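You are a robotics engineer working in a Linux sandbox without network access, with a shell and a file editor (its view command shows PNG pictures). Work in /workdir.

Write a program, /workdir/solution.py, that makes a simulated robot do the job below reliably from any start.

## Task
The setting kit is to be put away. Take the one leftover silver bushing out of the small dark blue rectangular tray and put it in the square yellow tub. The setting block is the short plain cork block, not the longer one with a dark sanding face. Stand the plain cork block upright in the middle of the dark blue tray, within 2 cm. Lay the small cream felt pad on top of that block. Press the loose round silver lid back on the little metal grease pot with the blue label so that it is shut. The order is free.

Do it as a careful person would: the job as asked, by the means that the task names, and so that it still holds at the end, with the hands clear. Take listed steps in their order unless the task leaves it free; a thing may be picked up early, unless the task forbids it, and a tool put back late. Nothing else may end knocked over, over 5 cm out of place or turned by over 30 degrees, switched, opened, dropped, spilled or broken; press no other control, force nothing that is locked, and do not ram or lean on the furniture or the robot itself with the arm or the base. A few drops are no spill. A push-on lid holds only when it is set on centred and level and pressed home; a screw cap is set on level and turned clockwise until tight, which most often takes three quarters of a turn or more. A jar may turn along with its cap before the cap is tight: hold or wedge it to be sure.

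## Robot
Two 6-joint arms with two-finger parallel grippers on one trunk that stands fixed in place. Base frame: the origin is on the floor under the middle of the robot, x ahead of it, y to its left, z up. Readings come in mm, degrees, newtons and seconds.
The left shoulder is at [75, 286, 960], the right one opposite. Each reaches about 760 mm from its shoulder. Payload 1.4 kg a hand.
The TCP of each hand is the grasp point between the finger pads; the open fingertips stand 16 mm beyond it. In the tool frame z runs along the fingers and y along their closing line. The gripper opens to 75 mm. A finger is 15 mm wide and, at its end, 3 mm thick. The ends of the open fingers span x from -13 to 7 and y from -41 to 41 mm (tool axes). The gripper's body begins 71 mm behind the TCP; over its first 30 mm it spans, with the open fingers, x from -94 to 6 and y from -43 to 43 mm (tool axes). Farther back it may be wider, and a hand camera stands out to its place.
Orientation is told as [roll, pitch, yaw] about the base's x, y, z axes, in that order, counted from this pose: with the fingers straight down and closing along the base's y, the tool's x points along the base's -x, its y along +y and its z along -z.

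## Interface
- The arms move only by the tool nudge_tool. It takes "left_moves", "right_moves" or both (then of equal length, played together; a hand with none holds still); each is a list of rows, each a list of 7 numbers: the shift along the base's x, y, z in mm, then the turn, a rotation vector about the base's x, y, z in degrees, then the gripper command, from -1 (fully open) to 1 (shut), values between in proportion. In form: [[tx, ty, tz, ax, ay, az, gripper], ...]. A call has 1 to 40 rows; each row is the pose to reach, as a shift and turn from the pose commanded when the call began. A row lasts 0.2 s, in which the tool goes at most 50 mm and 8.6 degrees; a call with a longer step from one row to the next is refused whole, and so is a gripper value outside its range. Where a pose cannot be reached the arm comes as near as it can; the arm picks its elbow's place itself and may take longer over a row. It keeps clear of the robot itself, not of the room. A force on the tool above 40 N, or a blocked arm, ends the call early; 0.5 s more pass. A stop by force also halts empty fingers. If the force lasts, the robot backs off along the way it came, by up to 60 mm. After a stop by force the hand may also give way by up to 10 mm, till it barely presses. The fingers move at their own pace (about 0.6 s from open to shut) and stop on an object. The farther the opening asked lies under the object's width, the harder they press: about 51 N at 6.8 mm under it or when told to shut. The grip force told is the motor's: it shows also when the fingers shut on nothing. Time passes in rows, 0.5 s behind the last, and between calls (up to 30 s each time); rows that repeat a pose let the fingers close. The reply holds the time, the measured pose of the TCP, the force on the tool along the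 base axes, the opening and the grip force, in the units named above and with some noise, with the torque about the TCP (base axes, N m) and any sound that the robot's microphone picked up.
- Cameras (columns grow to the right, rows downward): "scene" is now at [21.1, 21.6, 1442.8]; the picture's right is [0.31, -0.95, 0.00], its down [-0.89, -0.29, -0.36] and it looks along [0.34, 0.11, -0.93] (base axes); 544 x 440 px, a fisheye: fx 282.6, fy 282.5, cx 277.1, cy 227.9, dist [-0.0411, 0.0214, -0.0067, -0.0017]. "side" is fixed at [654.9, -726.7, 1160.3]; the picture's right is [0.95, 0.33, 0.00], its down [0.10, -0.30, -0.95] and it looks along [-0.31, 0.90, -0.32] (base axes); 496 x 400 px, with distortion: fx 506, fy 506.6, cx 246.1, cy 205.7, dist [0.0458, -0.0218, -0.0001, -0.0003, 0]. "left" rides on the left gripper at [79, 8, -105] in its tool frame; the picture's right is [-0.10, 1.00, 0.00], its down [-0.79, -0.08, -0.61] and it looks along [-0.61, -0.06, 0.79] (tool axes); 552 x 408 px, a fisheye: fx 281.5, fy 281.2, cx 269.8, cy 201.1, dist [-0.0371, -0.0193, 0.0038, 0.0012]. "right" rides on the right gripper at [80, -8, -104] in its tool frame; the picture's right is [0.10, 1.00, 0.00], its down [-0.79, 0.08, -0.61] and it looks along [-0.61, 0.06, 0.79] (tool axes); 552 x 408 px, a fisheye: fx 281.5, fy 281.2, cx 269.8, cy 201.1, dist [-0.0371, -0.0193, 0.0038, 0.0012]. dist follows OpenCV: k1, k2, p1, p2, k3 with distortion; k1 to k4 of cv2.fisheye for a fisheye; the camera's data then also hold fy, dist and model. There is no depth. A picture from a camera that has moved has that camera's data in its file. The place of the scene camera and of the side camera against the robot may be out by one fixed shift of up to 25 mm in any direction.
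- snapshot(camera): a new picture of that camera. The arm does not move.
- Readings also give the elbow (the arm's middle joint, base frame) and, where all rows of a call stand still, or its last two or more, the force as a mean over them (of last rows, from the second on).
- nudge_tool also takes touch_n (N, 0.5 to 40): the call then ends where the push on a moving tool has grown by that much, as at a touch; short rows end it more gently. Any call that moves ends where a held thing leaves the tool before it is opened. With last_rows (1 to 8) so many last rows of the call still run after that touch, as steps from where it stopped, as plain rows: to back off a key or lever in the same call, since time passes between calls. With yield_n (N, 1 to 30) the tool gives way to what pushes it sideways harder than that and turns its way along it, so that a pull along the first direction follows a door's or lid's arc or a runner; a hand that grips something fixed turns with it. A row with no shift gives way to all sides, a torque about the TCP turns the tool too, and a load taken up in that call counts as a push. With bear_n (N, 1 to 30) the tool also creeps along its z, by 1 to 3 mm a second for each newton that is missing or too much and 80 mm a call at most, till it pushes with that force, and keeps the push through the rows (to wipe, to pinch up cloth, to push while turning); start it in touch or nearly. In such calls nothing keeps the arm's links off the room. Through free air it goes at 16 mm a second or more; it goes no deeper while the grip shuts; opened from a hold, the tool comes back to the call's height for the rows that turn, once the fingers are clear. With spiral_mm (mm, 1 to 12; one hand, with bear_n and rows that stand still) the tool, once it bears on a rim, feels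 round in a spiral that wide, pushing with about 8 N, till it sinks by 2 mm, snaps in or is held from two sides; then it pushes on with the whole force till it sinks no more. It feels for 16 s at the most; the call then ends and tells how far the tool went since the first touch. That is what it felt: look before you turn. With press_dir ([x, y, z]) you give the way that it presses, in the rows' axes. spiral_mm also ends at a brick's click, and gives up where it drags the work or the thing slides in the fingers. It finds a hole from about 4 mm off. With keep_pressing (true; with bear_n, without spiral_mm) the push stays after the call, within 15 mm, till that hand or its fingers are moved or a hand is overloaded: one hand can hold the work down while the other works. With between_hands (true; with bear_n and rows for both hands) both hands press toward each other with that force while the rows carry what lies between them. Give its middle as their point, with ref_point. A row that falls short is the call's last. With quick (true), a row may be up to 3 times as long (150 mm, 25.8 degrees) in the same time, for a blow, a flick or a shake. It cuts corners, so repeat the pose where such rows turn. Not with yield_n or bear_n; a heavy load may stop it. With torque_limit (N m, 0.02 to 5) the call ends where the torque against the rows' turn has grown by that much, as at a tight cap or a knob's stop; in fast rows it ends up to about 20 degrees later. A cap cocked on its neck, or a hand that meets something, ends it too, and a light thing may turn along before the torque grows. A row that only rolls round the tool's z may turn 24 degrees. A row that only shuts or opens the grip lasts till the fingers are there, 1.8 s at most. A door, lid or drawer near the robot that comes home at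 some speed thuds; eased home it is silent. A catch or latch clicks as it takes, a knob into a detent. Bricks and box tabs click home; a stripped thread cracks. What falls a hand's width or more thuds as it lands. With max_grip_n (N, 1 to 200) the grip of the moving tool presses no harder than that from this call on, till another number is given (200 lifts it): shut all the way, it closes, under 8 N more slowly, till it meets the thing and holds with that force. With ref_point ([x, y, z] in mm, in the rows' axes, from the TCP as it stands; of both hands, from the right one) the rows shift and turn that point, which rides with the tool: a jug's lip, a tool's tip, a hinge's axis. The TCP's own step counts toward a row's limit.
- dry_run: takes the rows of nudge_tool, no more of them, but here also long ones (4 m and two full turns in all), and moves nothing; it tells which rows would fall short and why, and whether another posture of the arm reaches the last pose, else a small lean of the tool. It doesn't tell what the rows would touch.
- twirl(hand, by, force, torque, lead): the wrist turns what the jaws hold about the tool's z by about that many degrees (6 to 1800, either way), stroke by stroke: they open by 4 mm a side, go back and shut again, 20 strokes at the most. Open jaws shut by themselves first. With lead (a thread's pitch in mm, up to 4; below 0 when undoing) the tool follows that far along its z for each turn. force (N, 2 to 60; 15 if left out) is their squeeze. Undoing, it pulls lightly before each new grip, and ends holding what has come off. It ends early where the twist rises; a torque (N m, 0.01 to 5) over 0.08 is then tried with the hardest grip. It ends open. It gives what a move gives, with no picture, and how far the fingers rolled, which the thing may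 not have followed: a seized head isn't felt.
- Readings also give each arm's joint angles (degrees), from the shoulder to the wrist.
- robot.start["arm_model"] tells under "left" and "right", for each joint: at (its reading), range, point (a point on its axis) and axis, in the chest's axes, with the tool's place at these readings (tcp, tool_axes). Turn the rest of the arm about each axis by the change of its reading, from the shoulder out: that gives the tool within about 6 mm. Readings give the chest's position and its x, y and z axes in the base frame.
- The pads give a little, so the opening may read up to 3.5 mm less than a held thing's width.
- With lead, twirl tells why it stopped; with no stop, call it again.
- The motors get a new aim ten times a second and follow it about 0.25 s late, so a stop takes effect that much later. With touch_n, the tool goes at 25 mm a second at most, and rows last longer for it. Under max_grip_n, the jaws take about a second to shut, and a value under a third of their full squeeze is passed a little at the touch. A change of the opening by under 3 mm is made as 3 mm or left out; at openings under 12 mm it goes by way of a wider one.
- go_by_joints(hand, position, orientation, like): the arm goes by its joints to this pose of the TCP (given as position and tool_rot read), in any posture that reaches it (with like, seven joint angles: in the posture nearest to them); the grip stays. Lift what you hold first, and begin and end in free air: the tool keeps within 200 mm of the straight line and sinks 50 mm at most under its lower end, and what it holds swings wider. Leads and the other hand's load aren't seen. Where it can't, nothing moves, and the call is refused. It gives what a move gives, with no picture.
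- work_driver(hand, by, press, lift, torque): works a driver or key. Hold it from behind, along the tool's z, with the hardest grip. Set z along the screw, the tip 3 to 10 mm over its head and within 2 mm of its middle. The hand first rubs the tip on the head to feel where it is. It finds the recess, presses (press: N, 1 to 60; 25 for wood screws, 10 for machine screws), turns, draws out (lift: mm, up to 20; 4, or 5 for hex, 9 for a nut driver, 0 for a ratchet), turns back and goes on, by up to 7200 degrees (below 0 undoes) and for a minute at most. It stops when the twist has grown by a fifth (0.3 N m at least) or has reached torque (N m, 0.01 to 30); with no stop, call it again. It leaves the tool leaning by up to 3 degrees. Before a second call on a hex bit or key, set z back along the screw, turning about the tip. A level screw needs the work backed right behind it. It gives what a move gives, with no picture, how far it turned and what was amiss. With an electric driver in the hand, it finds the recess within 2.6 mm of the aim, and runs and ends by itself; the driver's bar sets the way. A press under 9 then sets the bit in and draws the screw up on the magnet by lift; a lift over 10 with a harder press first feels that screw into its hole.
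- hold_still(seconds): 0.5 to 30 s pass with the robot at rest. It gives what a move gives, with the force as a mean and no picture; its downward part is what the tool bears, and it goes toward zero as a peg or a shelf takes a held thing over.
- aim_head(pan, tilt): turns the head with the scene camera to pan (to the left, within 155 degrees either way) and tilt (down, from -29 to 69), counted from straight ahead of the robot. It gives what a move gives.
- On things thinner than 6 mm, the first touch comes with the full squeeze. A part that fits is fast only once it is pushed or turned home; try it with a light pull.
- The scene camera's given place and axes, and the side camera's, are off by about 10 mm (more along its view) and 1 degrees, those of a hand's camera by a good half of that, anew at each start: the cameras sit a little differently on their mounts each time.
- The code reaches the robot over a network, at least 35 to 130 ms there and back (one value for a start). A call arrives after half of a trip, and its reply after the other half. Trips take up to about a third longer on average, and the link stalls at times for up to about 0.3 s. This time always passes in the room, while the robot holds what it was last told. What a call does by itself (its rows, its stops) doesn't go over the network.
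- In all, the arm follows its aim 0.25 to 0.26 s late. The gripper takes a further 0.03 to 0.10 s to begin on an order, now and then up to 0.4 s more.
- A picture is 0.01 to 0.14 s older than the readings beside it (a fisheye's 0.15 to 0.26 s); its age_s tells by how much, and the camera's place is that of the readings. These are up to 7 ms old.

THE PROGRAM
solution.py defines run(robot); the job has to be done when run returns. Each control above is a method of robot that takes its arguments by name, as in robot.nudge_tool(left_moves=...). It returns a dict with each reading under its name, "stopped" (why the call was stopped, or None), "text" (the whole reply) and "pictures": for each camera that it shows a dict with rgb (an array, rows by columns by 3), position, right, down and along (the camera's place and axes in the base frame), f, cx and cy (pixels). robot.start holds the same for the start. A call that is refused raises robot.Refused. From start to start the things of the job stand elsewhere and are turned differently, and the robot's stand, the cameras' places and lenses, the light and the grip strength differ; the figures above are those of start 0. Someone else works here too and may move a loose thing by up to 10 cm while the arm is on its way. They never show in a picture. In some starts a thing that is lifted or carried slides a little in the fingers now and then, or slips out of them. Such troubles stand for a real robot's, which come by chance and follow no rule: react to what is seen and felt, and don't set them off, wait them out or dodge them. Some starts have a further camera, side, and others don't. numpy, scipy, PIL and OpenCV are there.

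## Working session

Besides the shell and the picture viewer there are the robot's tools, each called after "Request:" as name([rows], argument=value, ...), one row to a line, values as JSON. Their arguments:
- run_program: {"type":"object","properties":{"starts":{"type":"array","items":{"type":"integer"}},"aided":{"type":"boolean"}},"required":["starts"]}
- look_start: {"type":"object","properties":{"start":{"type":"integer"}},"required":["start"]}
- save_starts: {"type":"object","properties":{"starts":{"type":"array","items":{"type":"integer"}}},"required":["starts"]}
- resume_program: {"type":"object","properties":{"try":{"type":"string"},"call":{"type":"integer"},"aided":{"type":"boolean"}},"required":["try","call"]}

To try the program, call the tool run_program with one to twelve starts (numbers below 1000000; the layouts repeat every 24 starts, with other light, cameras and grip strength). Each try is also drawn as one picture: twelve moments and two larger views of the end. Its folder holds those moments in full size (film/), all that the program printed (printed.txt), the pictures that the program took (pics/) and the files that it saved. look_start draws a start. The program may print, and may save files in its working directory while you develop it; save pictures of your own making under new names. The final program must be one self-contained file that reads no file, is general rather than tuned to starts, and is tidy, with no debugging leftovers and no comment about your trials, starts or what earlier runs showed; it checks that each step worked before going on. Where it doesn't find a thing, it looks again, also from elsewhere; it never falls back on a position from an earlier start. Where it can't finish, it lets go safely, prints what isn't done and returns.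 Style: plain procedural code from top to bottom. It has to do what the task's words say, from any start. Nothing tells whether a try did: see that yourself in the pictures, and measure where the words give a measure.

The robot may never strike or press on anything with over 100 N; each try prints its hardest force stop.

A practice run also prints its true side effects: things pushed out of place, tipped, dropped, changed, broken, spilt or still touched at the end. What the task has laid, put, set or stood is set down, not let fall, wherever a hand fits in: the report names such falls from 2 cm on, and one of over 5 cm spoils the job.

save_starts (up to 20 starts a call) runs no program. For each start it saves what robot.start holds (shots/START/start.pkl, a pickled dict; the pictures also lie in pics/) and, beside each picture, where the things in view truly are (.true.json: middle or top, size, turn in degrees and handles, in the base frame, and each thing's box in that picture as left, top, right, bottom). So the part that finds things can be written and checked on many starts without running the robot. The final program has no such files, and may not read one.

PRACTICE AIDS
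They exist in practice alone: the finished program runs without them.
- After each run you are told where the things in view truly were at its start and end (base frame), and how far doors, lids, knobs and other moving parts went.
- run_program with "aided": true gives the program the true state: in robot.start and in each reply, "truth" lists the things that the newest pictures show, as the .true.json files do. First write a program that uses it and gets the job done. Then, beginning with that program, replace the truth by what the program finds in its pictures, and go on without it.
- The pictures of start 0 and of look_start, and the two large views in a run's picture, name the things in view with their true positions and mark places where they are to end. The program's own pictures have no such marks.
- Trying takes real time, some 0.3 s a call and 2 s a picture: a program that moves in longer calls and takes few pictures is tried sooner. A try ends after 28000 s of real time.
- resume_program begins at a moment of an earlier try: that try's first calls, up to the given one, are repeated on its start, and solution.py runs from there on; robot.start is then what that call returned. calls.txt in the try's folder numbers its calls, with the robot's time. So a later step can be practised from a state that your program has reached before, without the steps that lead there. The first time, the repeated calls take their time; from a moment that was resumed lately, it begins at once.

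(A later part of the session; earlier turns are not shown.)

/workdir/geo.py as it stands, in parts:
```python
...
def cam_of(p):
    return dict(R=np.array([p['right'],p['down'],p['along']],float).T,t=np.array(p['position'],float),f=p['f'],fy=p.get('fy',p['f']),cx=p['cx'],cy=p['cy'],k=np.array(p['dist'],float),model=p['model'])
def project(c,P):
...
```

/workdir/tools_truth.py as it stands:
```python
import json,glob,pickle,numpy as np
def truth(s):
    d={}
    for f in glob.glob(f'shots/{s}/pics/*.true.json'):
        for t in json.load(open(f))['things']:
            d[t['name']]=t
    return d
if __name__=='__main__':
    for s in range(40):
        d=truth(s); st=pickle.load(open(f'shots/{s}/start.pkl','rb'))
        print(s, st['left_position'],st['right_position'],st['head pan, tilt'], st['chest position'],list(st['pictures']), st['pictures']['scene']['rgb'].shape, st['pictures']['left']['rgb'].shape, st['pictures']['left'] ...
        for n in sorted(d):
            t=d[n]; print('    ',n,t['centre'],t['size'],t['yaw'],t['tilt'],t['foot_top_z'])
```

View /tmp/m.png

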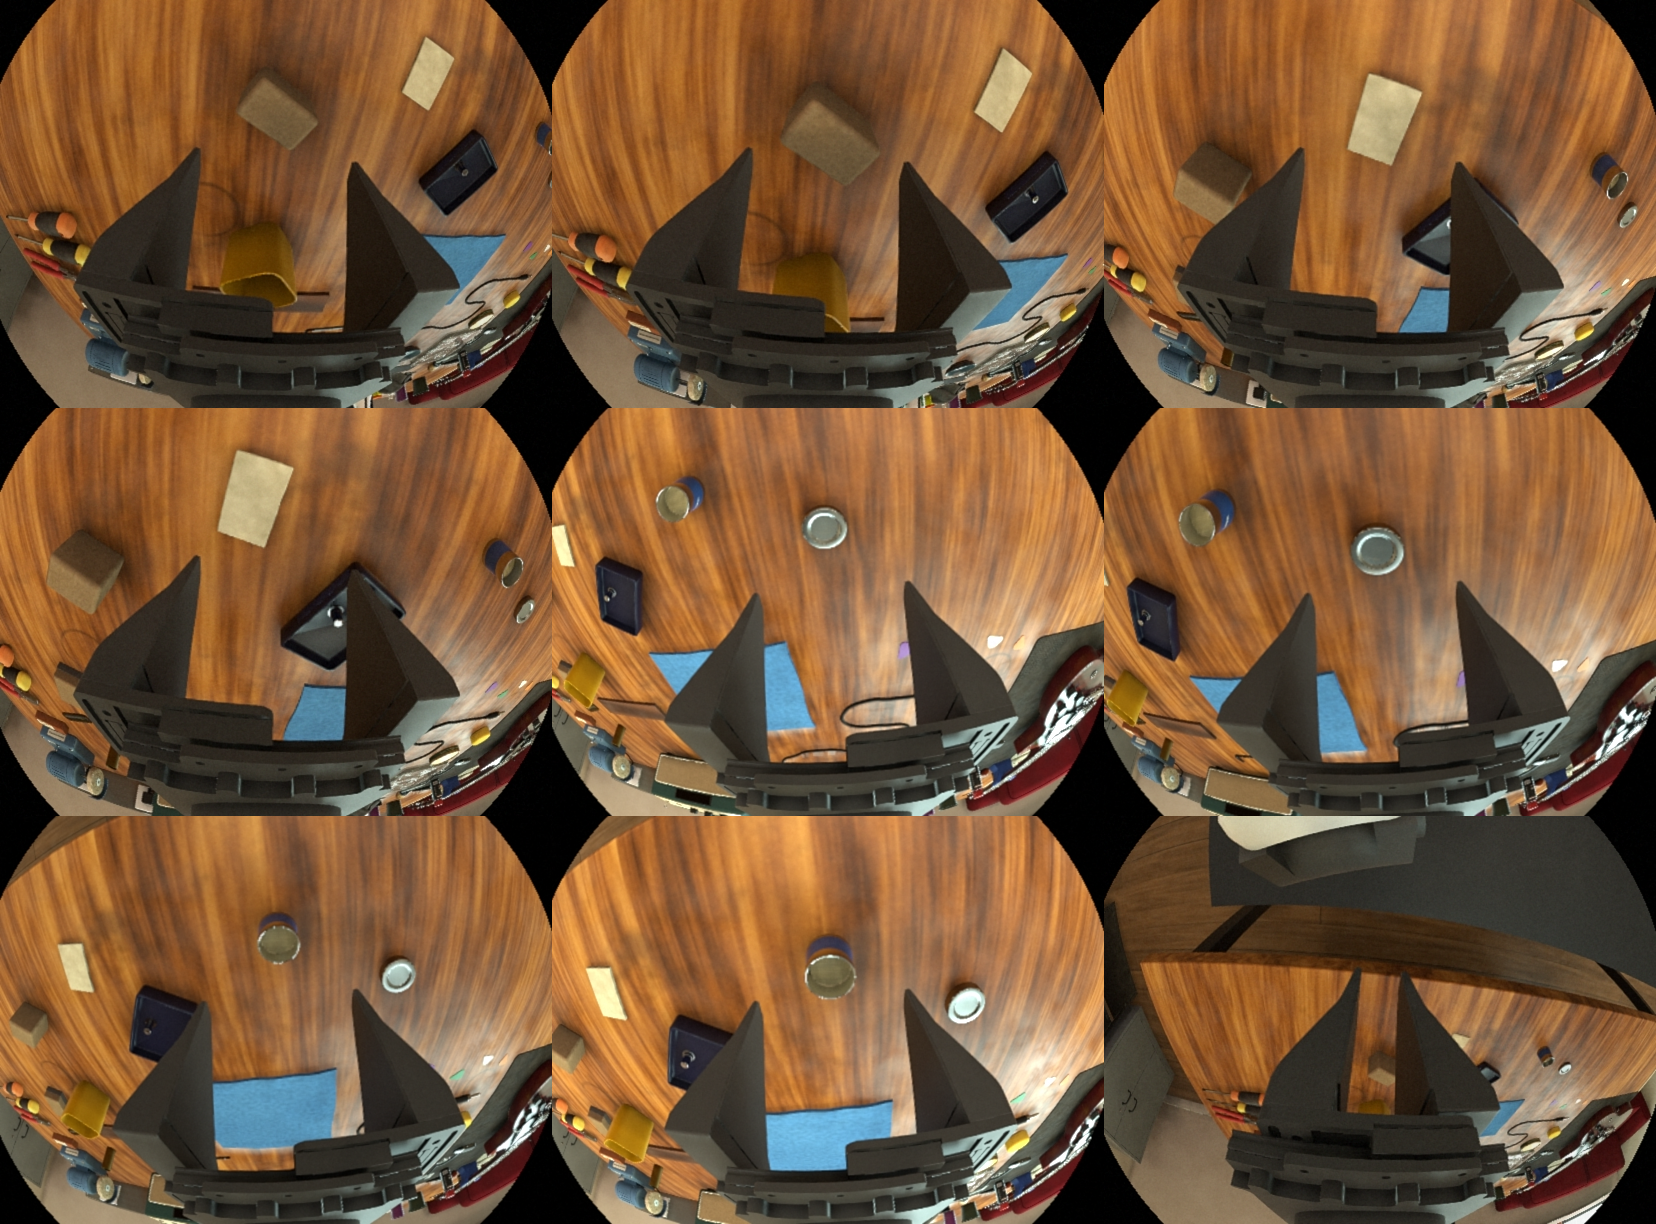

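```bash
cd /workdir; cat > kin.py <<'E'
import numpy as np,pickle
from scipy.spatial.transform import Rotation as Rot
D=np.diag([-1.,1,-1])
def fk(m,q,jac=False):
    R=np.eye(3);t=np.zeros(3);ax=[];pt=[]
    for i in range(7):
        a=np.array(m['axis'][i]);p=np.array(m['point'][i])
        if np.linalg.norm(a)<.5: continue
        a=a/np.linalg.norm(a)
        ax.append(R@a);pt.append(R@p+t)
        Ri=Rot.from_rotvec(a*np.radians(q[i]-m['at'][i])).as_matrix()
        t=t+R@(p-Ri@p);R=R@Ri
    P=R@np.array(m['tcp'])+t;A=R@np.array(m['tool_axes']).T
    if jac:
        return P+[0,0,960],A,np.array([np.r_[np.cross(a,P-p),a*200] for a,p in zip(ax,pt)]).T
    return P+[0,0,960],A
IDX=[0,1,3,4,5,6]
def ik(m,P,A,q=None):
    q=np.array(m['at'] if q is None else q,float)
    for _ in range(60):
        p,a,J=fk(m,q,True)
        e=np.r_[P-p,200*Rot.from_matrix(A@a.T).as_rotvec()]
        if np.linalg.norm(e)<.05: break
        dq=np.degrees(np.linalg.solve(J.T@J+25*np.eye(6),J.T@e))
        q[IDX]+=dq*min(1,15/np.abs(dq).max())
    r=np.array(m['range'])[IDX]
    return q,np.linalg.norm(e),np.min(np.minimum(q[IDX]-r[:,0],r[:,1]-q[IDX]))
if __name__=='__main__':
    np.set_printoptions(precision=1,suppress=True,linewidth=200)
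    st=pickle.load(open('shots/0/start.pkl','rb'));M=st['arm_model']
    L=pickle.load(open('runs/003_start0/log.pkl','rb'))
    for t,r in L[::4]:
        if 'right_position' in r:
            p,A=fk(M['right'],r['right_joint angles'])
            print(p-r['right_position'],Rot.from_matrix(A@D).as_euler('xyz',degrees=True)-r['right_tool_rot'])
    m=M['right']
    # radial reach table
    for yaw in (0,90):
      for tilt in (0,10,20,30):
        print('rel yaw',yaw,'tilt',tilt)
        for z in (776,800,830,860,900,950,1000):
            ok=[]
            q=None
            for r in range(150,760,10):
                A=Rot.from_euler('y',-tilt,degrees=True).as_matrix()@Rot.from_euler('z',yaw,degrees=True).as_matrix()@D
                q,e,mg=ik(m,np.array([60+r,-300,z]),A,q if q is not None else [0,20,0,100,50,90,-yaw*0])
                if e<1 and mg>1: ok.append(r)
                if e>1: q=None
            print('  ',z,(min(ok),max(ok),len(ok)) if ok else None)
E
python3 kin.py
```

```text
[0.2 0.1 0.1] [-0.  -0.1  0. ]
[-0.1  0.4 -0.1] [0. 0. 0.]
[-0.1 -0.6 -0.3] [-0.1  0.1 -0.1]
[ 0.1 -0.1 -0. ] [0. 0. 0.]
[ 0.1  0.1 -0.1] [ 0. -0.  0.]
[-0.2 -0.1 -0. ] [-0.  0.  0.]
[-0.2 -0.3 -0.3] [-0.1  0.1 -0.1]
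[-0.2 -0.2 -0.2] [-0.1  0.1 -0.1]
[-0.1 -0.3 -0.1] [-0.1  0.   0. ]
[-0.1 -0.3 -0.1] [-0.1  0.   0. ]
rel yaw 0 tilt 0
   776 (150, 490, 35)
   800 (150, 480, 34)
   830 (150, 480, 34)
   860 (150, 470, 33)
   900 (150, 450, 31)
   950 (150, 410, 27)
   1000 (150, 340, 20)
rel yaw 0 tilt 10
   776 (150, 530, 39)
   800 (150, 520, 38)
   830 (150, 520, 38)
   860 (150, 510, 37)
   900 (150, 500, 36)
   950 (150, 470, 33)
   1000 (150, 430, 29)
rel yaw 0 tilt 20
   776 (150, 570, 43)
   800 (150, 570, 43)
   830 (150, 560, 42)
   860 (150, 550, 41)
   900 (150, 540, 40)
   950 (150, 520, 38)
   1000 (150, 490, 35)
rel yaw 0 tilt 30
   776 (180, 610, 44)
   800 (160, 610, 46)
   830 (150, 610, 47)
   860 (150, 600, 46)
   900 (150, 590, 45)
   950 (150, 570, 43)
   1000 (150, 540, 40)
rel yaw 90 tilt 0
   776 (150, 530, 39)
   800 (150, 520, 38)
   830 (150, 520, 38)
   860 (150, 510, 37)
   900 (150, 490, 35)
   950 (150, 450, 31)
   1000 (150, 380, 24)
rel yaw 90 tilt 10
   776 (150, 570, 43)
   800 (150, 570, 43)
   830 (150, 560, 42)
   860 (150, 550, 41)
   900 (150, 540, 40)
   950 (150, 520, 38)
   1000 (150, 480, 34)
rel yaw 90 tilt 20
   776 (180, 610, 44)
   800 (150, 610, 47)
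   830 (150, 600, 46)
   860 (150, 600, 46)
   900 (150, 590, 45)
   950 (150, 570, 43)
   1000 (150, 540, 40)
rel yaw 90 tilt 30
   776 (220, 650, 44)
   800 (210, 650, 45)
   830 (170, 650, 49)
   860 (150, 640, 50)
   900 (150, 630, 49)
   950 (150, 610, 47)
   1000 (150, 590, 45)
```

```bash
cd /workdir; python3 -c "
from tools_truth import *
np.set_printoptions(precision=0,suppress=True,linewidth=200)
for s in range(24):
    d=truth(s)
    o=f'{s:2d} '
    for n,h in (('bit tray',-1),('bit tray',1),('plain cork block',-1),('felt pad',-1),('parts tub',-1),('parts tub',1),('lid',1),('grease pot',1)):
        c=np.array(d[n]['centre'][:2])-[60,300*h]
        o+=f'{n[-5:]}{h:+d} r{np.hypot(*c):.0f} a{np.degrees(np.arctan2(c[1],c[0])):4.0f} | '
    t=d['bit tray'];y=np.radians(t['yaw']);b=np.array(d['tuner bushing']['centre'][:2])-t['centre'][:2]
    print(o,np.array([[np.cos(y),np.sin(y)],[-np.sin(y),np.cos(y)]])@b)
"; python3 -c "
import cv2,pickle,numpy as np
ims=[]
for s in (1,2,3,5,6,9):
    st=pickle.load(open(f'shots/{s}/start.pkl','rb'))
    ims.append(cv2.resize(st['pictures']['side']['rgb'][:240,:,::-1],None,fx=1.7,fy=1.7,interpolation=cv2.INTER_CUBIC))
cv2.imwrite('/tmp/m.png',cv2.convertScaleAbs(np.vstack([np.hstack(ims[i:i+2]) for i in (0,2,4)]),alpha=1.5))
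"
```

```text
 0  tray-1 r533 a  33 |  tray+1 r545 a -35 | block-1 r418 a  12 | t pad-1 r416 a  30 | s tub-1 r588 a   9 | s tub+1 r774 a -41 | lid+1 r416 a -10 | e pot+1 r402 a -26 |  [ -4. -12.]
 1  tray-1 r375 a  30 |  tray+1 r525 a -52 | block-1 r343 a  15 | t pad-1 r373 a  -1 | s tub-1 r539 a  10 | s tub+1 r736 a -44 | lid+1 r398 a -25 | e pot+1 r477 a -26 |  [ -3. -12.]
 2  tray-1 r382 a  33 |  tray+1 r503 a -51 | block-1 r263 a  -5 | t pad-1 r446 a   3 | s tub-1 r546 a  18 | s tub+1 r677 a -40 | lid+1 r379 a -18 | e pot+1 r346 a -11 |  [ -4. -12.]
 3  tray-1 r504 a  32 |  tray+1 r538 a -38 | block-1 r419 a   3 | t pad-1 r529 a  16 | s tub-1 r562 a   3 | s tub+1 r801 a -46 | lid+1 r427 a -16 | e pot+1 r440 a -34 |  [ -4. -12.]
 4  tray-1 r504 a  51 |  tray+1 r383 a -33 | block-1 r410 a   5 | t pad-1 r452 a  26 | s tub-1 r601 a  14 | s tub+1 r738 a -38 | lid+1 r416 a -10 | e pot+1 r450 a -27 |  [ -4. -12.]
 5  tray-1 r486 a  38 |  tray+1 r491 a -38 | block-1 r293 a  19 | t pad-1 r416 a  -2 | s tub-1 r520 a   7 | s tub+1 r743 a -46 | lid+1 r379 a -18 | e pot+1 r397 a -27 |  [ -4. -12.]
 6  tray-1 r491 a  39 |  tray+1 r481 a -37 | block-1 r331 a  16 | t pad-1 r482 a   8 | s tub-1 r646 a   6 | s tub+1 r831 a -39 | lid+1 r465 a  -9 | e pot+1 r492 a -24 |  [ -4. -12.]
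 7  tray-1 r377 a  41 |  tray+1 r452 a -51 | block-1 r442 a   0 | t pad-1 r500 a  17 | s tub-1 r552 a  23 | s tub+1 r637 a -37 | lid+1 r416 a -10 | e pot+1 r426 a -37 |  [ -4. -13.]
 8  tray-1 r456 a  52 |  tray+1 r372 a -41 | block-1 r333 a  -8 | t pad-1 r449 a   1 | s tub-1 r511 a  18 | s tub+1 r654 a -42 | lid+1 r379 a -18 | e pot+1 r532 a -34 |  [ -4. -11.]
 9  tray-1 r431 a  30 |  tray+1 r534 a -46 | block-1 r341 a  -1 | t pad-1 r426 a   7 | s tub-1 r539 a  11 | s tub+1 r726 a -43 | lid+1 r379 a -18 | e pot+1 r462 a -22 |  [ -4. -12.]
10  tray-1 r361 a  48 |  tray+1 r408 a -54 | block-1 r293 a  36 | t pad-1 r415 a  12 | s tub-1 r536 a  18 | s tub+1 r672 a -41 | lid+1 r379 a -18 | e pot+1 r392 a -39 |  [ -4. -12.]
11  tray-1 r351 a  37 |  tray+1 r477 a -54 | block-1 r381 a  17 | t pad-1 r346 a   5 | s tub-1 r498 a  10 | s tub+1 r712 a -46 | lid+1 r398 a -25 | e pot+1 r365 a -48 |  [ -4. -11.]
12  tray-1 r539 a  38 |  tray+1 r500 a -32 | block-1 r374 a  15 | t pad-1 r476 a  21 | s tub-1 r608 a  18 | s tub+1 r714 a -36 | lid+1 r416 a -10 | e pot+1 r348 a -30 |  [ -5. -12.]
13  tray-1 r503 a  23 |  tray+1 r614 a -41 | block-1 r344 a  -0 | t pad-1 r451 a  14 | s tub-1 r582 a  12 | s tub+1 r746 a -40 | lid+1 r427 a -16 | e pot+1 r504 a -18 |  [ -4. -12.]
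14  tray-1 r387 a  39 |  tray+1 r465 a -50 | block-1 r280 a   3 | t pad-1 r492 a  32 | s tub-1 r559 a  14 | s tub+1 r714 a -41 | lid+1 r379 a -18 | e pot+1 r362 a -41 |  [ -3. -12.]
15  tray-1 r417 a  41 |  tray+1 r455 a -46 | block-1 r365 a  -1 | t pad-1 r533 a  20 | s tub-1 r565 a   4 | s tub+1 r794 a -45 | lid+1 r427 a -16 | e pot+1 r481 a -14 |  [ -4. -12.]
16  tray-1 r395 a  55 |  tray+1 r360 a -51 | block-1 r321 a  26 | t pad-1 r384 a  22 | s tub-1 r525 a  15 | s tub+1 r687 a -42 | lid+1 r367 a -11 | e pot+1 r512 a -28 |  [ -4. -11.]
17  tray-1 r395 a  28 |  tray+1 r543 a -50 | block-1 r335 a   2 | t pad-1 r315 a  17 | s tub-1 r491 a  11 | s tub+1 r700 a -46 | lid+1 r379 a -18 | e pot+1 r444 a -18 |  [ -4. -12.]
18  tray-1 r487 a  28 |  tray+1 r566 a -41 | block-1 r317 a  17 | t pad-1 r504 a  -5 | s tub-1 r562 a   7 | s tub+1 r774 a -44 | lid+1 r444 a -23 | e pot+1 r389 a -29 |  [ -3. -12.]
19  tray-1 r415 a  32 |  tray+1 r516 a -47 | block-1 r304 a  28 | t pad-1 r419 a   7 | s tub-1 r538 a   4 | s tub+1 r774 a -46 | lid+1 r427 a -16 | e pot+1 r484 a -34 |  [ -3. -12.]
20  tray-1 r517 a  26 |  tray+1 r595 a -39 | block-1 r306 a   1 | t pad-1 r483 a  -6 | s tub-1 r510 a   9 | s tub+1 r726 a -46 | lid+1 r444 a -23 | e pot+1 r481 a -28 |  [ -4. -12.]
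21  tray-1 r401 a  38 |  tray+1 r474 a -48 | block-1 r418 a   7 | t pad-1 r414 a  19 | s tub-1 r566 a  13 | s tub+1 r729 a -41 | lid+1 r427 a -16 | e pot+1 r442 a -23 |  [ -4. -12.]
22  tray-1 r422 a  37 |  tray+1 r486 a -46 | block-1 r483 a  -8 | t pad-1 r441 a   7 | s tub-1 r604 a   9 | s tub+1 r785 a -41 | lid+1 r444 a -23 | e pot+1 r513 a -29 |  [ -4. -12.]
23  tray-1 r332 a  45 |  tray+1 r432 a -57 | block-1 r415 a  33 | t pad-1 r394 a   9 | s tub-1 r542 a   5 | s tub+1 r775 a -46 | lid+1 r379 a -18 | e pot+1 r287 a -34 |  [ -4. -12.]
```

View /tmp/m.png

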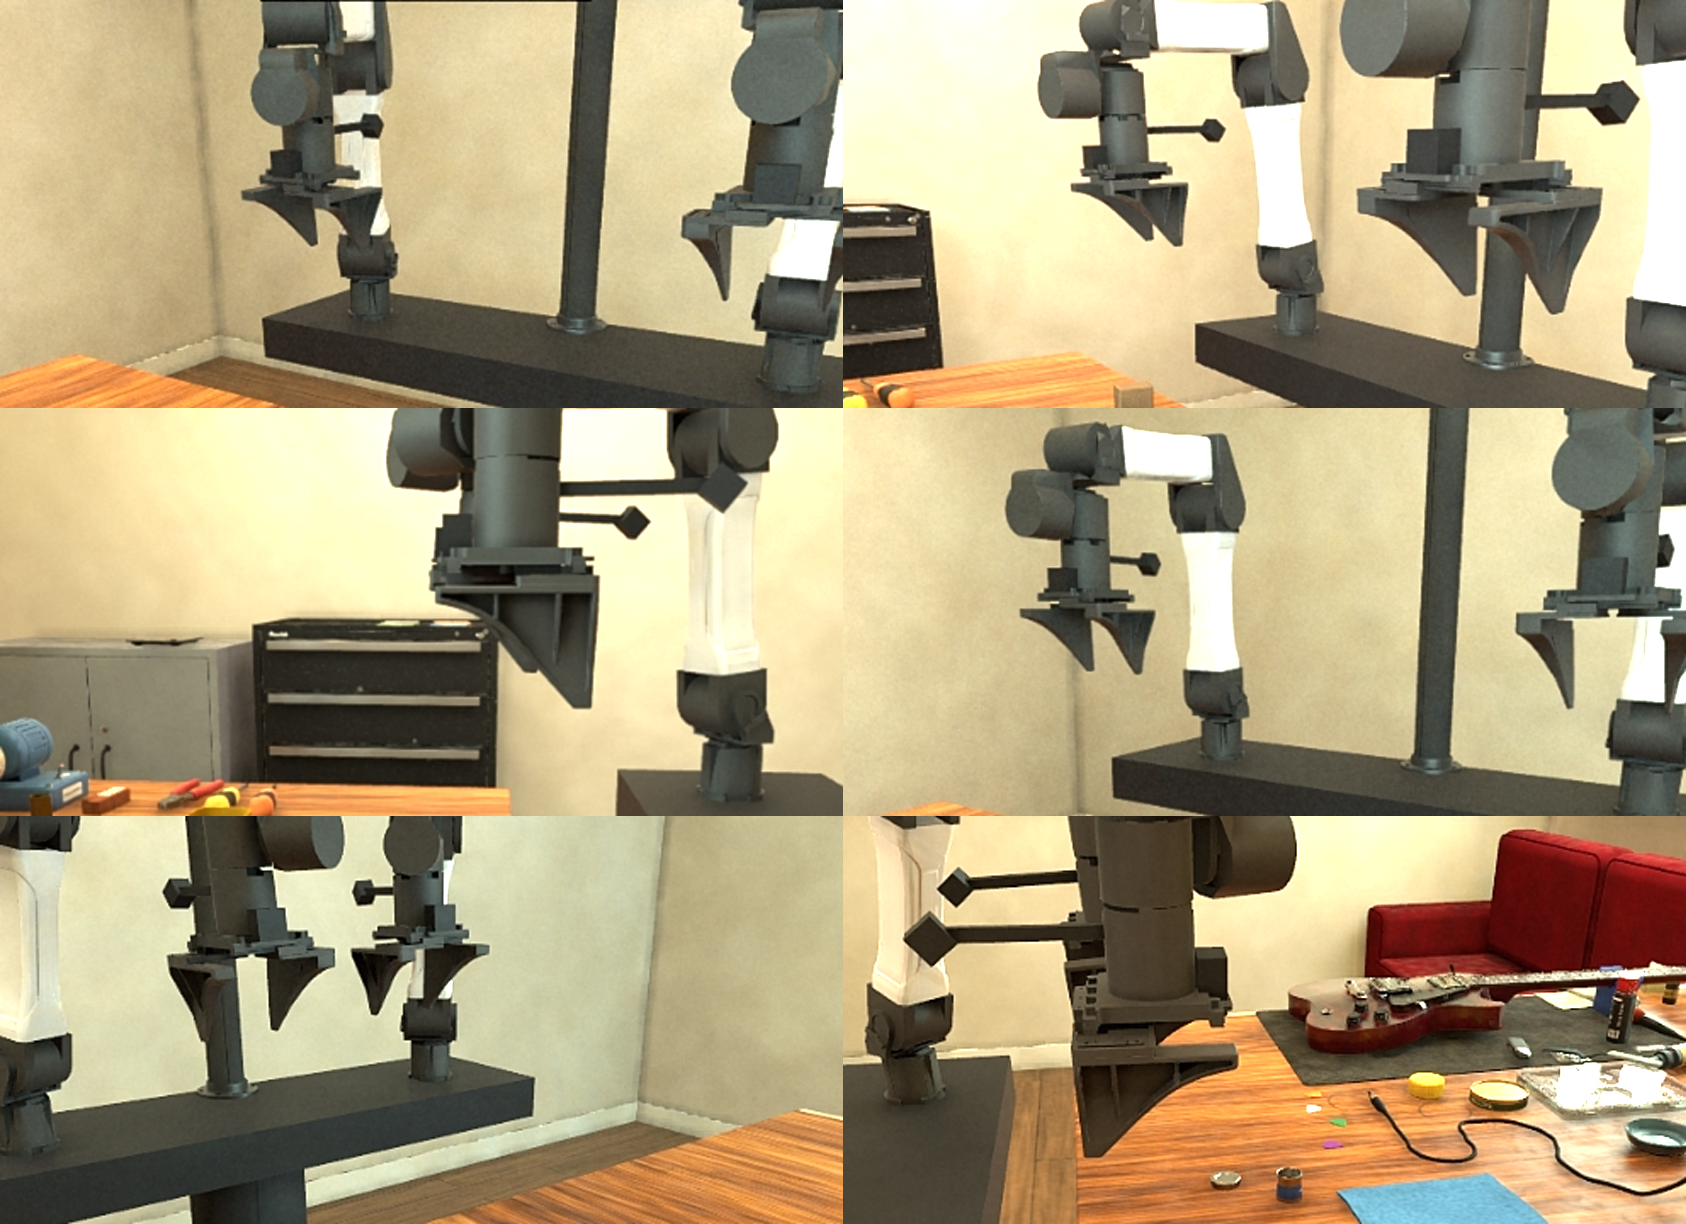

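```bash
cd /workdir; cat > solution.py <<'E'
import numpy as np, pickle
from scipy.spatial.transform import Rotation as Rot
D=np.diag([-1.,1,-1])
def fk(m,q):
    R=np.eye(3);t=np.zeros(3);ax=[];pt=[]
    for i in range(7):
        a=np.array(m['axis'][i]);p=np.array(m['point'][i])
        if np.linalg.norm(a)<.5: continue
        a=a/np.linalg.norm(a)
        ax.append(R@a);pt.append(R@p+t)
        Ri=Rot.from_rotvec(a*np.radians(q[i]-m['at'][i])).as_matrix()
        t=t+R@(p-Ri@p);R=R@Ri
    P=R@np.array(m['tcp'])+t;A=R@np.array(m['tool_axes']).T
    return P+[0,0,960],A,np.array([np.r_[np.cross(a,P-p),a*200] for a,p in zip(ax,pt)]).T
IDX=[0,1,3,4,5,6]
def ik(m,P,A,q=None):
    q=np.array(m['at'] if q is None else q,float)
    for _ in range(60):
        p,a,J=fk(m,q)
        e=np.r_[P-p,200*Rot.from_matrix(A@a.T).as_rotvec()]
        if np.linalg.norm(e)<.05: break
        dq=np.degrees(np.linalg.solve(J.T@J+25*np.eye(6),J.T@e))
        q[IDX]+=dq*min(1,15/np.abs(dq).max())
    r=np.array(m['range'])[IDX]
    return q,np.linalg.norm(e),np.min(np.minimum(q[IDX]-r[:,0],r[:,1]-q[IDX]))

def run(robot):
    log=[]
    st=robot.start
    M=st['arm_model']
    cmd={h:[np.array(st[h+'_position'],float),Rot.from_euler('xyz',st[h+'_tool_rot'],degrees=True),-1.0] for h in('left','right')}
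    def note(r,tag):
        log.append((tag,r,{h:(cmd[h][0].copy(),cmd[h][1].as_matrix()) for h in cmd}))
        return r
    note(st,'start')
    def move(targets,still=1,**kw):
        n=1
        for h,(p,R,g) in targets.items():
            n=max(n,int(np.ceil(np.linalg.norm(np.array(p)-cmd[h][0])/35)),int(np.ceil(np.degrees((R*cmd[h][1].inv()).magnitude())/8)))
        args={}
        for h,(p,R,g) in targets.items():
            d=np.array(p)-cmd[h][0];w=np.degrees((R*cmd[h][1].inv()).as_rotvec())
            args[h+'_moves']=[[*map(float,d*min(i,n)/n),*map(float,w*min(i,n)/n),g] for i in range(1,n+1+still)]
            cmd[h]=[np.array(p,float),R,g]
        r=robot.nudge_tool(**args,**kw)
        if 'reach' in r['text'] or r['stopped']: print(r['text'])
        return note(r,'move')
    O=lambda yaw,lean:Rot.from_euler('z',yaw,degrees=True)*Rot.from_euler('y',-lean,degrees=True)
    move({'left':([280,400,1000],O(0,0),-1),'right':([280,-400,1000],O(0,0),-1)})
    note(robot.aim_head(pan=0,tilt=58),'head')
    note(robot.snapshot(camera='scene'),'scene')
    rng=np.random.default_rng(int(st['left_position'][1]*10))
    for h,sg in(('right',-1),('left',1)):
        k=0
        while k<9:
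            p=np.array([rng.uniform(330,560),sg*rng.uniform(-20,300),rng.uniform(890,930)])
            az=np.degrees(np.arctan2(p[1]-sg*300,p[0]-60))
            R=O(az+rng.uniform(-75,75),rng.uniform(0,20))
            ok=True
            for f in np.linspace(0,1,6):
                Ri=Rot.from_rotvec(f*(R*cmd[h][1].inv()).as_rotvec())*cmd[h][1]
                q,e,mg=ik(M[h],cmd[h][0]*(1-f)+p*f,Ri.as_matrix()@D)
                if e>1 or mg<2: ok=False
            if not ok or mg<8: continue
            k+=1
            for d in ([0,0,0],[0,0,-25],[rng.uniform(-20,20),rng.uniform(-20,20),-10]):
                move({h:(p+d,R,-1)})
                note(robot.snapshot(camera=h),h)
        move({h:([380,sg*250,900],O(0,0),-1)})
        for ax in range(3):
            for s in (1,1,1,1,2,2,-2,-2,-2,-2,-4,-4,4,4):
                p=cmd[h][0].copy();p[ax]+=s
                r=move({h:(p,O(0,0),-1)})
                print(h,ax,s,np.round(np.array(r[h+'_position'])-p,1),r[h+'_tool_rot'],r[h+'_ft_force'])
        for g in (-1,-0.5,0,0.5,1):
            move({h:([380,sg*250,900],O(0,0),g)},still=4)
            note(robot.snapshot(camera=h),f'{h} grip')
        move({h:([280,400*sg,1000],O(0,0),-1)})
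    pickle.dump(log,open('log.pkl','wb'))
E
```

```text
(no output)
```

Request:
run_program(starts=[2,12,15], aided=true)

```text
start 2: the program ran to its end; ended at 195 s after 219 calls; force stops 0; side effects: none; picture: runs/004_start2/film.png
truly, at the start (base frame, mm): tuner bushing middle [382.0, -101.0, 775.0], turned 95.0 degrees; parts tub middle [580.0, -134.0, 795.0], turned 57.0 degrees; plain cork block middle [322.0, -325.0, 782.0], turned -98.0 degrees; bit tray middle [379.0, -89.0, 769.0], turned 33.0 degrees; felt pad middle [505.0, -274.0, 762.0], turned -84.0 degrees; grease pot middle [399.0, 233.0, 776.0], turned -34.0 degrees; lid middle [420.0, 180.0, 765.0], turned -90.0 degrees; guitar pick middle [581.0, 258.0, 761.0], turned 60.0 degrees; guitar pick middle [583.0, 384.0, 761.0], turned -40.0 degrees; guitar pick middle [609.0, 328.0, 761.0], turned 10.0 degrees; guitar pick middle [598.0, 441.0, 761.0], turned -90.0 degrees; sanding block middle [620.0, -380.0, 773.0], turned -20.0 degrees
truly, at the end (base frame, mm): tuner bushing middle [382.0, -101.0, 775.0], turned 95.0 degrees; parts tub middle [580.0, -134.0, 795.0], turned 57.0 degrees; plain cork block middle [322.0, -325.0, 782.0], turned -98.0 degrees; bit tray middle [379.0, -89.0, 769.0], turned 33.0 degrees; felt pad middle [505.0, -274.0, 762.0], turned -84.0 degrees; grease pot middle [399.0, 233.0, 776.0], turned -34.0 degrees; lid middle [420.0, 180.0, 765.0], turned -90.0 degrees; guitar pick middle [583.0, 384.0, 761.0], turned -40.0 degrees; guitar pick middle [598.0, 441.0, 761.0], turned -90.0 degrees; guitar pick middle [581.0, 258.0, 761.0], turned 60.0 degrees; guitar pick middle [609.0, 328.0, 761.0], turned 10.0 degrees; sanding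 block middle [620.0, -380.0, 773.0], turned -20.0 degrees; cross screwdriver middle [600.0, -610.0, 775.0], turned -82.0 degrees
ft 0 1 [-2.2 -2.  -2.3] [-0.1, 0.6, -0.6] [-2.4, -0.6, -1.5]
left 0 1 [-2.8 -2.  -2.2] [-0.1, 0.5, -0.6] [-3.1, -0.2, -0.6]
left 0 2 [-0.3 -1.2  0.6] [-0.2, -0.2, -0.4] [-3.6, -0.3, -0.5]
left 0 2 [-1.6 -1.7  0.4] [-0.2, -0.1, -0.4] [-4.2, 0.4, -0.7]
left 0 -2 [ 0.6 -1.6  0.6] [-0.2, -0.1, -0.4] [0.8, -0.5, 0.2]
left 0 -2 [ 0.9 -1.3 -0.4] [-0.2, 0.2, -0.4] [3.4, -0.6, 0.6]
left 0 -2 [ 0.4 -0.8 -1.6] [-0.1, 0.7, -0.4] [4.0, -0.9, 1.2]
left 0 -2 [ 0.3 -0.9 -2.1] [-0.1, 0.9, -0.4] [4.0, -0.4, 1.1]
left 0 -4 [-0.1 -1.6 -2.4] [-0.1, 0.9, -0.5] [6.3, -0.2, 1.1]
left 0 -4 [-0.3 -0.2 -2.4] [-0.1, 0.6, -0.3] [4.3, -0.7, 0.5]
left 0 4 [-2.5 -0.3 -1.1] [-0.2, 0.3, -0.3] [-2.9, 0.4, -1.3]
left 0 4 [-0.7 -0.9  1.4] [-0.3, -0.6, -0.3] [-4.5, 0.3, -0.6]
left 1 1 [-0.5 -1.4  1.4] [-0.3, -0.6, -0.2] [-1.8, 0.6, 0.1]
left 1 1 [-1.2 -2.   1.7] [-0.3, -0.5, -0.2] [-3.7, 0.1, -0.8]
left 1 1 [-0.9 -2.1  1.8] [-0.3, -0.4, 0.0] [-3.9, -1.5, -0.3]
left 1 1 [-0.7 -1.8  1.8] [-0.3, -0.4, 0.1] [-3.4, -0.5, -0.9]
left 1 2 [-0.6 -2.3  1.4] [-0.3, -0.4, 0.1] [-1.0, -0.2, 0.1]
left 1 2 [-0.1 -1.6  1.6] [-0.3, -0.4, 0.1] [-1.3, -1.6, -0.1]
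left 1 -2 [-0.7 -0.3  1.4] [-0.2, -0.4, 0.0] [-2.0, 0.4, 0.2]
left 1 -2 [-0.5  0.7  1.4] [-0.2, -0.3, -0.1] [-3.6, 0.7, -1.0]
left 1 -2 [-0.6  1.9  1.3] [-0.3, -0.4, 0.0] [-3.9, 1.2, -0.1]
left 1 -2 [-0.8  1.9  1.4] [-0.3, -0.4, -0.1] [-4.1, 1.0, -0.3]
left 1 -4 [-0.3  2.1  1.4] [-0.3, -0.4, -0.1] [-3.9, 0.8, -0.8]
left 1 -4 [-0.7  1.6  1.4] [-0.3, -0.4, -0.1] [-3.9, 1.0, -0.6]
left 1 4 [-0.3 -1.1  1.5] [-0.3, -0.5, 0.0] [1.3, -0.3, 0.2]
left 1 4 [-0.1 -2.5  1.2] [-0.3, -0.4, 0.1] [-4.1, -1.0, -1.0]
left 2 1 [-0.6 -2.5  0.4] [-0.3, -0.3, 0.1] [-2.7, -0.9, -0.6]
left 2 1 [-1.2 -1.2  0.1] [-0.2, -0.1, 0.1] [-3.9, -0.3, -2.1]
left 2 1 [-1.4 -1.3 -0.8] [-0.2, -0.1, 0.1] [-2.6, -0.3, -1.0]
left 2 1 [-1.9 -1.2 -1.6] [-0.2, 0.0, 0.1] [-2.7, -0.3, -1.6]
left 2 2 [-2.1 -0.6 -2. ] [-0.2, 0.2, 0.1] [-1.6, -0.1, -1.1]
left 2 2 [-2.1 -1.  -2.7] [-0.2, 0.2, 0.1] [-1.6, -0.1, -1.1]
left 2 -2 [-1.8 -1.2 -0.8] [-0.2, 0.2, 0.1] [-2.0, -0.1, -0.8]
left 2 -2 [-0.8 -1.   1. ] [-0.2, -0.1, 0.1] [0.6, 0.7, 0.4]
left 2 -2 [ 0.8 -1.5  2.3] [-0.3, -0.4, 0.1] [0.8, -0.5, 1.3]
left 2 -2 [ 0.5 -1.1  2.6] [-0.3, -0.5, 0.1] [0.3, -0.8, 2.1]
left 2 -4 [ 1.  -1.3  4.1] [-0.3, -0.7, 0.1] [0.3, -0.6, 1.8]
left 2 -4 [ 1.3 -1.1  4.4] [-0.3, -0.7, 0.1] [0.2, 0.3, 1.5]
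left 2 4 [ 0.7 -1.1  0.7] [-0.3, -0.5, 0.1] [-1.9, -0.5, -0.2]
left 2 4 [-2.  -0.6 -1.7] [-0.2, 0.1, 0.1] [-2.6, 0.2, -1.7]

start 12: the program ran to its end; ended at 196 s after 219 calls; force stops 0; side effects: none; picture: runs/004_start12/film.png
truly, at the start (base frame, mm): tuner bushing middle [488.0, 22.0, 775.0], turned 105.0 degrees; parts tub middle [640.0, -116.0, 795.0], turned 164.0 degrees; plain cork block middle [421.0, -203.0, 782.0], turned 150.0 degrees; bit tray middle [483.0, 34.0, 769.0], turned 43.0 degrees; felt pad middle [505.0, -130.0, 762.0], turned -45.0 degrees; grease pot middle [363.0, 128.0, 776.0], turned 32.0 degrees; lid middle [470.0, 230.0, 765.0], turned -90.0 degrees
truly, at the end (base frame, mm): tuner bushing middle [488.0, 22.0, 775.0], turned 105.0 degrees; parts tub middle [640.0, -116.0, 795.0], turned 164.0 degrees; plain cork block middle [421.0, -203.0, 782.0], turned 150.0 degrees; bit tray middle [483.0, 34.0, 769.0], turned 43.0 degrees; felt pad middle [505.0, -130.0, 762.0], turned -45.0 degrees; grease pot middle [363.0, 128.0, 776.0], turned 32.0 degrees; lid middle [470.0, 230.0, 765.0], turned -90.0 degrees; guitar pick middle [633.0, 434.0, 761.0], turned -40.0 degrees; guitar pick middle [631.0, 308.0, 761.0], turned 60.0 degrees; guitar pick middle [659.0, 378.0, 761.0], turned 10.0 degrees
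-1.6]
left 0 1 [-0.7 -0.7 -2.7] [0.3, 0.3, 0.3] [-0.8, -0.2, -1.0]
left 0 1 [-1.6 -0.7 -2.7] [0.2, 0.3, 0.3] [-2.7, -0.8, -1.1]
left 0 1 [-1.7 -0.1 -1.9] [0.2, 0.2, 0.3] [-2.9, -0.3, -2.1]
left 0 2 [-1.   0.4  0.9] [0.2, -0.2, 0.3] [-4.6, 0.4, -1.1]
left 0 2 [-2.   0.2  1.9] [0.2, -0.3, 0.3] [-3.6, 0.3, -0.6]
left 0 -2 [0.  0.2 1.9] [0.2, -0.3, 0.3] [0.0, -1.1, 0.1]
left 0 -2 [1.9 0.1 1.8] [0.2, -0.3, 0.3] [2.1, -0.5, 0.9]
left 0 -2 [ 0.9  0.9 -0.3] [0.2, 0.2, 0.3] [2.7, -1.3, -0.4]
left 0 -2 [-0.3  1.  -2.1] [0.3, 0.7, 0.3] [4.2, -1.1, 1.2]
left 0 -4 [-0.2  1.2 -2.1] [0.3, 0.7, 0.2] [3.1, -0.6, 0.2]
left 0 -4 [-0.1  1.6 -2.2] [0.3, 0.6, 0.2] [4.8, 0.0, 0.4]
left 0 4 [-3.1  2.  -1.8] [0.3, 0.5, 0.3] [-1.1, -0.6, -2.3]
left 0 4 [-1.2  1.   1.1] [0.1, -0.4, 0.3] [-4.5, 0.3, -0.1]
left 1 1 [-1.   0.4  1.5] [0.1, -0.4, 0.3] [-3.5, 0.3, -0.8]
left 1 1 [-1.1 -0.3  1.6] [0.1, -0.4, 0.3] [-4.8, -0.1, 0.2]
left 1 1 [-0.8 -0.7  1.8] [0.2, -0.3, 0.3] [-3.4, -0.5, -0.5]
left 1 1 [-0.5  0.6  1.9] [0.2, -0.3, 0.3] [-3.0, 0.2, -1.0]
left 1 2 [-0.5  0.2  1.7] [0.2, -0.3, 0.3] [-4.2, 0.1, 0.3]
left 1 2 [ 0.1 -0.3  1.7] [0.2, -0.3, 0.3] [-3.4, -0.8, 0.8]
left 1 -2 [-0.3  1.1  1.6] [0.2, -0.3, 0.2] [-2.2, 0.3, 0.3]
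left 1 -2 [-0.3  2.1  1.7] [0.2, -0.3, 0.0] [-4.6, 0.1, -0.6]
left 1 -2 [-0.3  2.6  1.6] [0.2, -0.3, 0.1] [-3.0, 0.1, 0.1]
left 1 -2 [-0.2  2.4  1.3] [0.2, -0.2, 0.0] [-4.2, 1.5, -1.0]
left 1 -4 [-0.3  2.2  0.8] [0.1, -0.2, 0.1] [-3.1, 1.9, 0.1]
left 1 -4 [-0.9  2.   0.9] [0.1, -0.1, 0.0] [-3.3, 0.8, -0.9]
left 1 4 [-0.6 -0.2  0.9] [0.1, -0.2, 0.2] [-3.1, 0.2, 0.4]
left 1 4 [-0.2 -1.2  0.6] [0.2, -0.2, 0.3] [-4.3, -1.2, 0.7]
left 2 1 [-0.3 -1.2 -0.3] [0.2, -0.1, 0.3] [-1.4, -0.8, -0.4]
left 2 1 [-0.8 -1.  -0.9] [0.2, 0.0, 0.3] [-1.7, 0.3, -0.8]
left 2 1 [-1.5 -0.8 -1.6] [0.2, 0.1, 0.3] [-1.5, -1.2, -1.3]
left 2 1 [-1.3 -0.7 -1.3] [0.2, 0.2, 0.3] [-2.3, -1.0, -0.9]
left 2 2 [-1.9 -0.6 -3.1] [0.2, 0.3, 0.3] [-1.6, 0.2, -1.9]
left 2 2 [-1.  -0.6 -2.8] [0.2, 0.3, 0.3] [-2.7, -1.5, -0.9]
left 2 -2 [-1.  -0.7 -0.8] [0.2, 0.3, 0.3] [0.0, -0.3, -1.3]
left 2 -2 [-0.1 -0.4  1. ] [0.2, 0.1, 0.3] [-0.6, -0.1, 0.0]
left 2 -2 [ 1.  -0.5  2.3] [0.1, -0.3, 0.3] [1.5, -0.5, 1.4]
left 2 -2 [ 1.  -0.4  3. ] [0.1, -0.3, 0.3] [1.6, -1.1, 1.0]
left 2 -4 [ 1.2 -0.6  4. ] [0.1, -0.5, 0.3] [-1.2, -0.4, 2.1]
left 2 -4 [ 1.6 -0.1  4.1] [0.1, -0.5, 0.3] [-0.4, -0.6, 1.8]
left 2 4 [ 0.3 -0.1  0.6] [0.1, -0.3, 0.3] [-3.7, -0.1, -0.8]
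left 2 4 [-1.1  0.2 -1.8] [0.2, 0.1, 0.3] [-2.9, 0.5, -1.2]

start 15: the program ran to its end; ended at 190 s after 219 calls; force stops 0; side effects: none; picture: runs/004_start15/film.png
truly, at the start (base frame, mm): tuner bushing middle [385.0, -37.0, 775.0], turned 124.0 degrees; parts tub middle [624.0, -259.0, 795.0], turned -2.0 degrees; plain cork block middle [425.0, -307.0, 782.0], turned -37.0 degrees; bit tray middle [376.0, -28.0, 769.0], turned 62.0 degrees; felt pad middle [560.0, -116.0, 762.0], turned -124.0 degrees; grease pot middle [528.0, 187.0, 776.0], turned 31.0 degrees; lid middle [470.0, 180.0, 765.0], turned -90.0 degrees; guitar pick middle [631.0, 258.0, 761.0], turned 60.0 degrees; guitar pick middle [633.0, 384.0, 761.0], turned -40.0 degrees; guitar pick middle [659.0, 328.0, 761.0], turned 10.0 degrees; guitar pick middle [648.0, 441.0, 761.0], turned -90.0 degrees
truly, at the end (base frame, mm): tuner bushing middle [385.0, -37.0, 775.0], turned 124.0 degrees; parts tub middle [624.0, -259.0, 795.0], turned -2.0 degrees; plain cork block middle [425.0, -307.0, 782.0], turned -37.0 degrees; bit tray middle [376.0, -28.0, 769.0], turned 62.0 degrees; felt pad middle [560.0, -116.0, 762.0], turned -124.0 degrees; grease pot middle [528.0, 187.0, 776.0], turned 31.0 degrees; lid middle [470.0, 180.0, 765.0], turned -90.0 degrees; guitar pick middle [633.0, 384.0, 761.0], turned -40.0 degrees; guitar pick middle [631.0, 258.0, 761.0], turned 60.0 degrees; guitar pick middle [648.0, 441.0, 761.0], turned -90.0 degrees; guitar pick middle [659.0, 328.0, 761.0], turned 10.0 degrees
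-0.2] [2.4, -0.7, 0.8]
left 0 1 [-1.   1.7 -0.6] [0.0, 0.1, -0.2] [0.5, -0.8, 0.5]
left 0 1 [-1.6  0.9 -0.5] [0.0, 0.1, -0.1] [-3.6, 0.4, -0.8]
left 0 2 [-0.5  0.5  1.1] [-0.1, -0.5, -0.2] [-1.5, -0.2, -0.7]
left 0 2 [-1.1  0.6  1.6] [-0.1, -0.5, -0.2] [-4.0, 0.5, -0.7]
left 0 -2 [1.  0.3 1.9] [-0.1, -0.6, -0.2] [1.2, -0.2, 0.1]
left 0 -2 [0.9 0.9 0.2] [-0.1, -0.1, -0.2] [2.0, -0.3, 0.0]
left 0 -2 [-0.3  0.8 -2.1] [0.0, 0.5, -0.2] [2.8, -0.3, 0.4]
left 0 -2 [-1.   1.3 -3.1] [0.1, 0.7, -0.2] [4.2, -0.3, -0.1]
left 0 -4 [-0.9  1.2 -3.1] [0.1, 0.7, -0.2] [3.8, -0.8, 0.3]
left 0 -4 [-1.   1.3 -2.7] [0.0, 0.7, -0.2] [5.4, -0.5, 0.6]
left 0 4 [-2.3  1.  -1. ] [0.0, 0.2, -0.2] [-1.8, 0.2, -0.7]
left 0 4 [-0.4  0.5  1.7] [-0.1, -0.6, -0.2] [-3.2, 0.8, -0.1]
left 1 1 [-0.3  0.2  1.9] [-0.1, -0.6, -0.1] [-2.9, 0.8, -0.2]
left 1 1 [-0.2 -0.3  1.9] [-0.1, -0.6, 0.0] [-4.4, 0.7, -0.3]
left 1 1 [-0.1 -0.7  1.8] [-0.1, -0.6, 0.0] [-3.1, 0.5, -0.4]
left 1 1 [-0.2 -1.   1.7] [-0.1, -0.6, 0.0] [-3.4, -1.4, -1.5]
left 1 2 [ 0.1 -0.8  1.9] [-0.1, -0.6, 0.1] [-1.2, -0.6, -0.2]
left 1 2 [ 0.5 -0.7  1.9] [-0.1, -0.6, 0.1] [-2.3, -0.6, 0.1]
left 1 -2 [0.5 0.2 1.8] [-0.1, -0.6, 0.0] [-2.3, 0.1, 0.0]
left 1 -2 [0.2 1.2 1.9] [-0.1, -0.6, -0.1] [-2.1, 1.2, 0.1]
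left 1 -2 [-0.2  1.7  1.9] [-0.1, -0.5, -0.1] [-2.5, 0.4, -0.7]
left 1 -2 [-0.9  1.9  1.8] [-0.1, -0.4, -0.2] [-2.9, 1.7, -0.4]
left 1 -4 [-0.6  1.7  1.5] [-0.1, -0.4, -0.2] [-4.0, 1.5, -0.1]
left 1 -4 [-0.9  1.1  0.8] [-0.1, -0.3, -0.2] [-3.4, 1.4, -2.1]
left 1 4 [-0.9 -0.9  1.1] [-0.1, -0.2, 0.0] [-1.2, -1.0, -1.0]
left 1 4 [-0.2 -0.4  1.2] [-0.1, -0.2, 0.1] [-3.2, 0.1, -0.2]
left 2 1 [-0.3 -0.5  0.4] [-0.1, -0.2, 0.1] [-1.1, -0.6, -0.4]
left 2 1 [-0.7 -0.4 -0.4] [-0.1, -0.1, 0.1] [-1.0, -1.1, -1.0]
left 2 1 [-0.7 -0.4 -1.3] [-0.1, -0.1, 0.1] [-1.9, 0.4, -1.2]
left 2 1 [-1.6 -0.2 -2. ] [0.0, 0.1, 0.1] [-2.2, -0.3, -1.3]
left 2 2 [-2.1 -0.1 -3. ] [0.0, 0.2, 0.1] [-1.0, -1.3, -2.2]
left 2 2 [-1.  -0.6 -2.4] [0.0, 0.1, 0.1] [-2.4, 1.0, -1.1]
left 2 -2 [-0.8 -0.7 -0.6] [0.0, 0.1, 0.1] [-0.5, -0.2, 0.4]
left 2 -2 [ 0.1 -0.5  1.2] [-0.1, -0.1, 0.1] [0.4, -0.3, 0.6]
left 2 -2 [-0.2 -0.5  0.8] [-0.1, -0.2, 0.1] [1.5, -0.5, 1.0]
left 2 -2 [-0.2 -0.4  1.8] [-0.1, -0.2, 0.1] [1.7, -0.8, 0.6]
left 2 -4 [ 0.6 -0.8  3.6] [-0.1, -0.5, 0.0] [0.7, -0.4, 1.2]
left 2 -4 [ 1.2 -0.5  3.8] [-0.1, -0.7, 0.1] [3.1, -0.7, 2.6]
left 2 4 [-0.6 -0.7  0.1] [-0.1, -0.3, 0.0] [-4.7, 0.5, -1.1]
left 2 4 [-0.3 -0.1 -1.4] [-0.1, -0.2, 0.1] [-2.9, 0.0, -0.1]
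```

```bash
cd /workdir; cat > rect1.py <<'E'
import pickle,numpy as np,cv2
from geo import *
def rectify(c,img,x0,y0,half,res,z=760):
    g=np.arange(-half,half+1e-6,res)
    X,Y=np.meshgrid(x0-g,y0-g,indexing='ij')
    uv=project(c,np.stack([X,Y,np.full_like(X,z)],-1)).astype(np.float32)
    return cv2.remap(img,uv[...,0],uv[...,1],cv2.INTER_CUBIC)
if __name__=='__main__':
    L=pickle.load(open('runs/004_start2/log.pkl','rb'))
    P=[r['pictures'][t] for t,r,_ in L if t in('right','left','scene')]
    ims=[]
    for i in (0,1,2):
        p=P[i];c=cam_of(p)
        c1=cam_of(P[1])
        im=rectify(c,p['rgb'],c1['t'][0]+60,c1['t'][1],220,0.8)
        ims.append(im[:,:,::-1])
    hp=[]
    for im in ims:
        g=np.log(im[:,:,2].astype(np.float32)+10)
        h=cv2.GaussianBlur(g,(0,0),1)-cv2.GaussianBlur(g,(0,0),6)
        hp.append(np.repeat(np.clip(128+h*900,0,255).astype(np.uint8)[...,None],3,2))
    cv2.imwrite('/tmp/m.png',np.vstack([np.hstack(ims),np.hstack(hp)]))
E
python3 rect1.py
```

```text
(no output)
```

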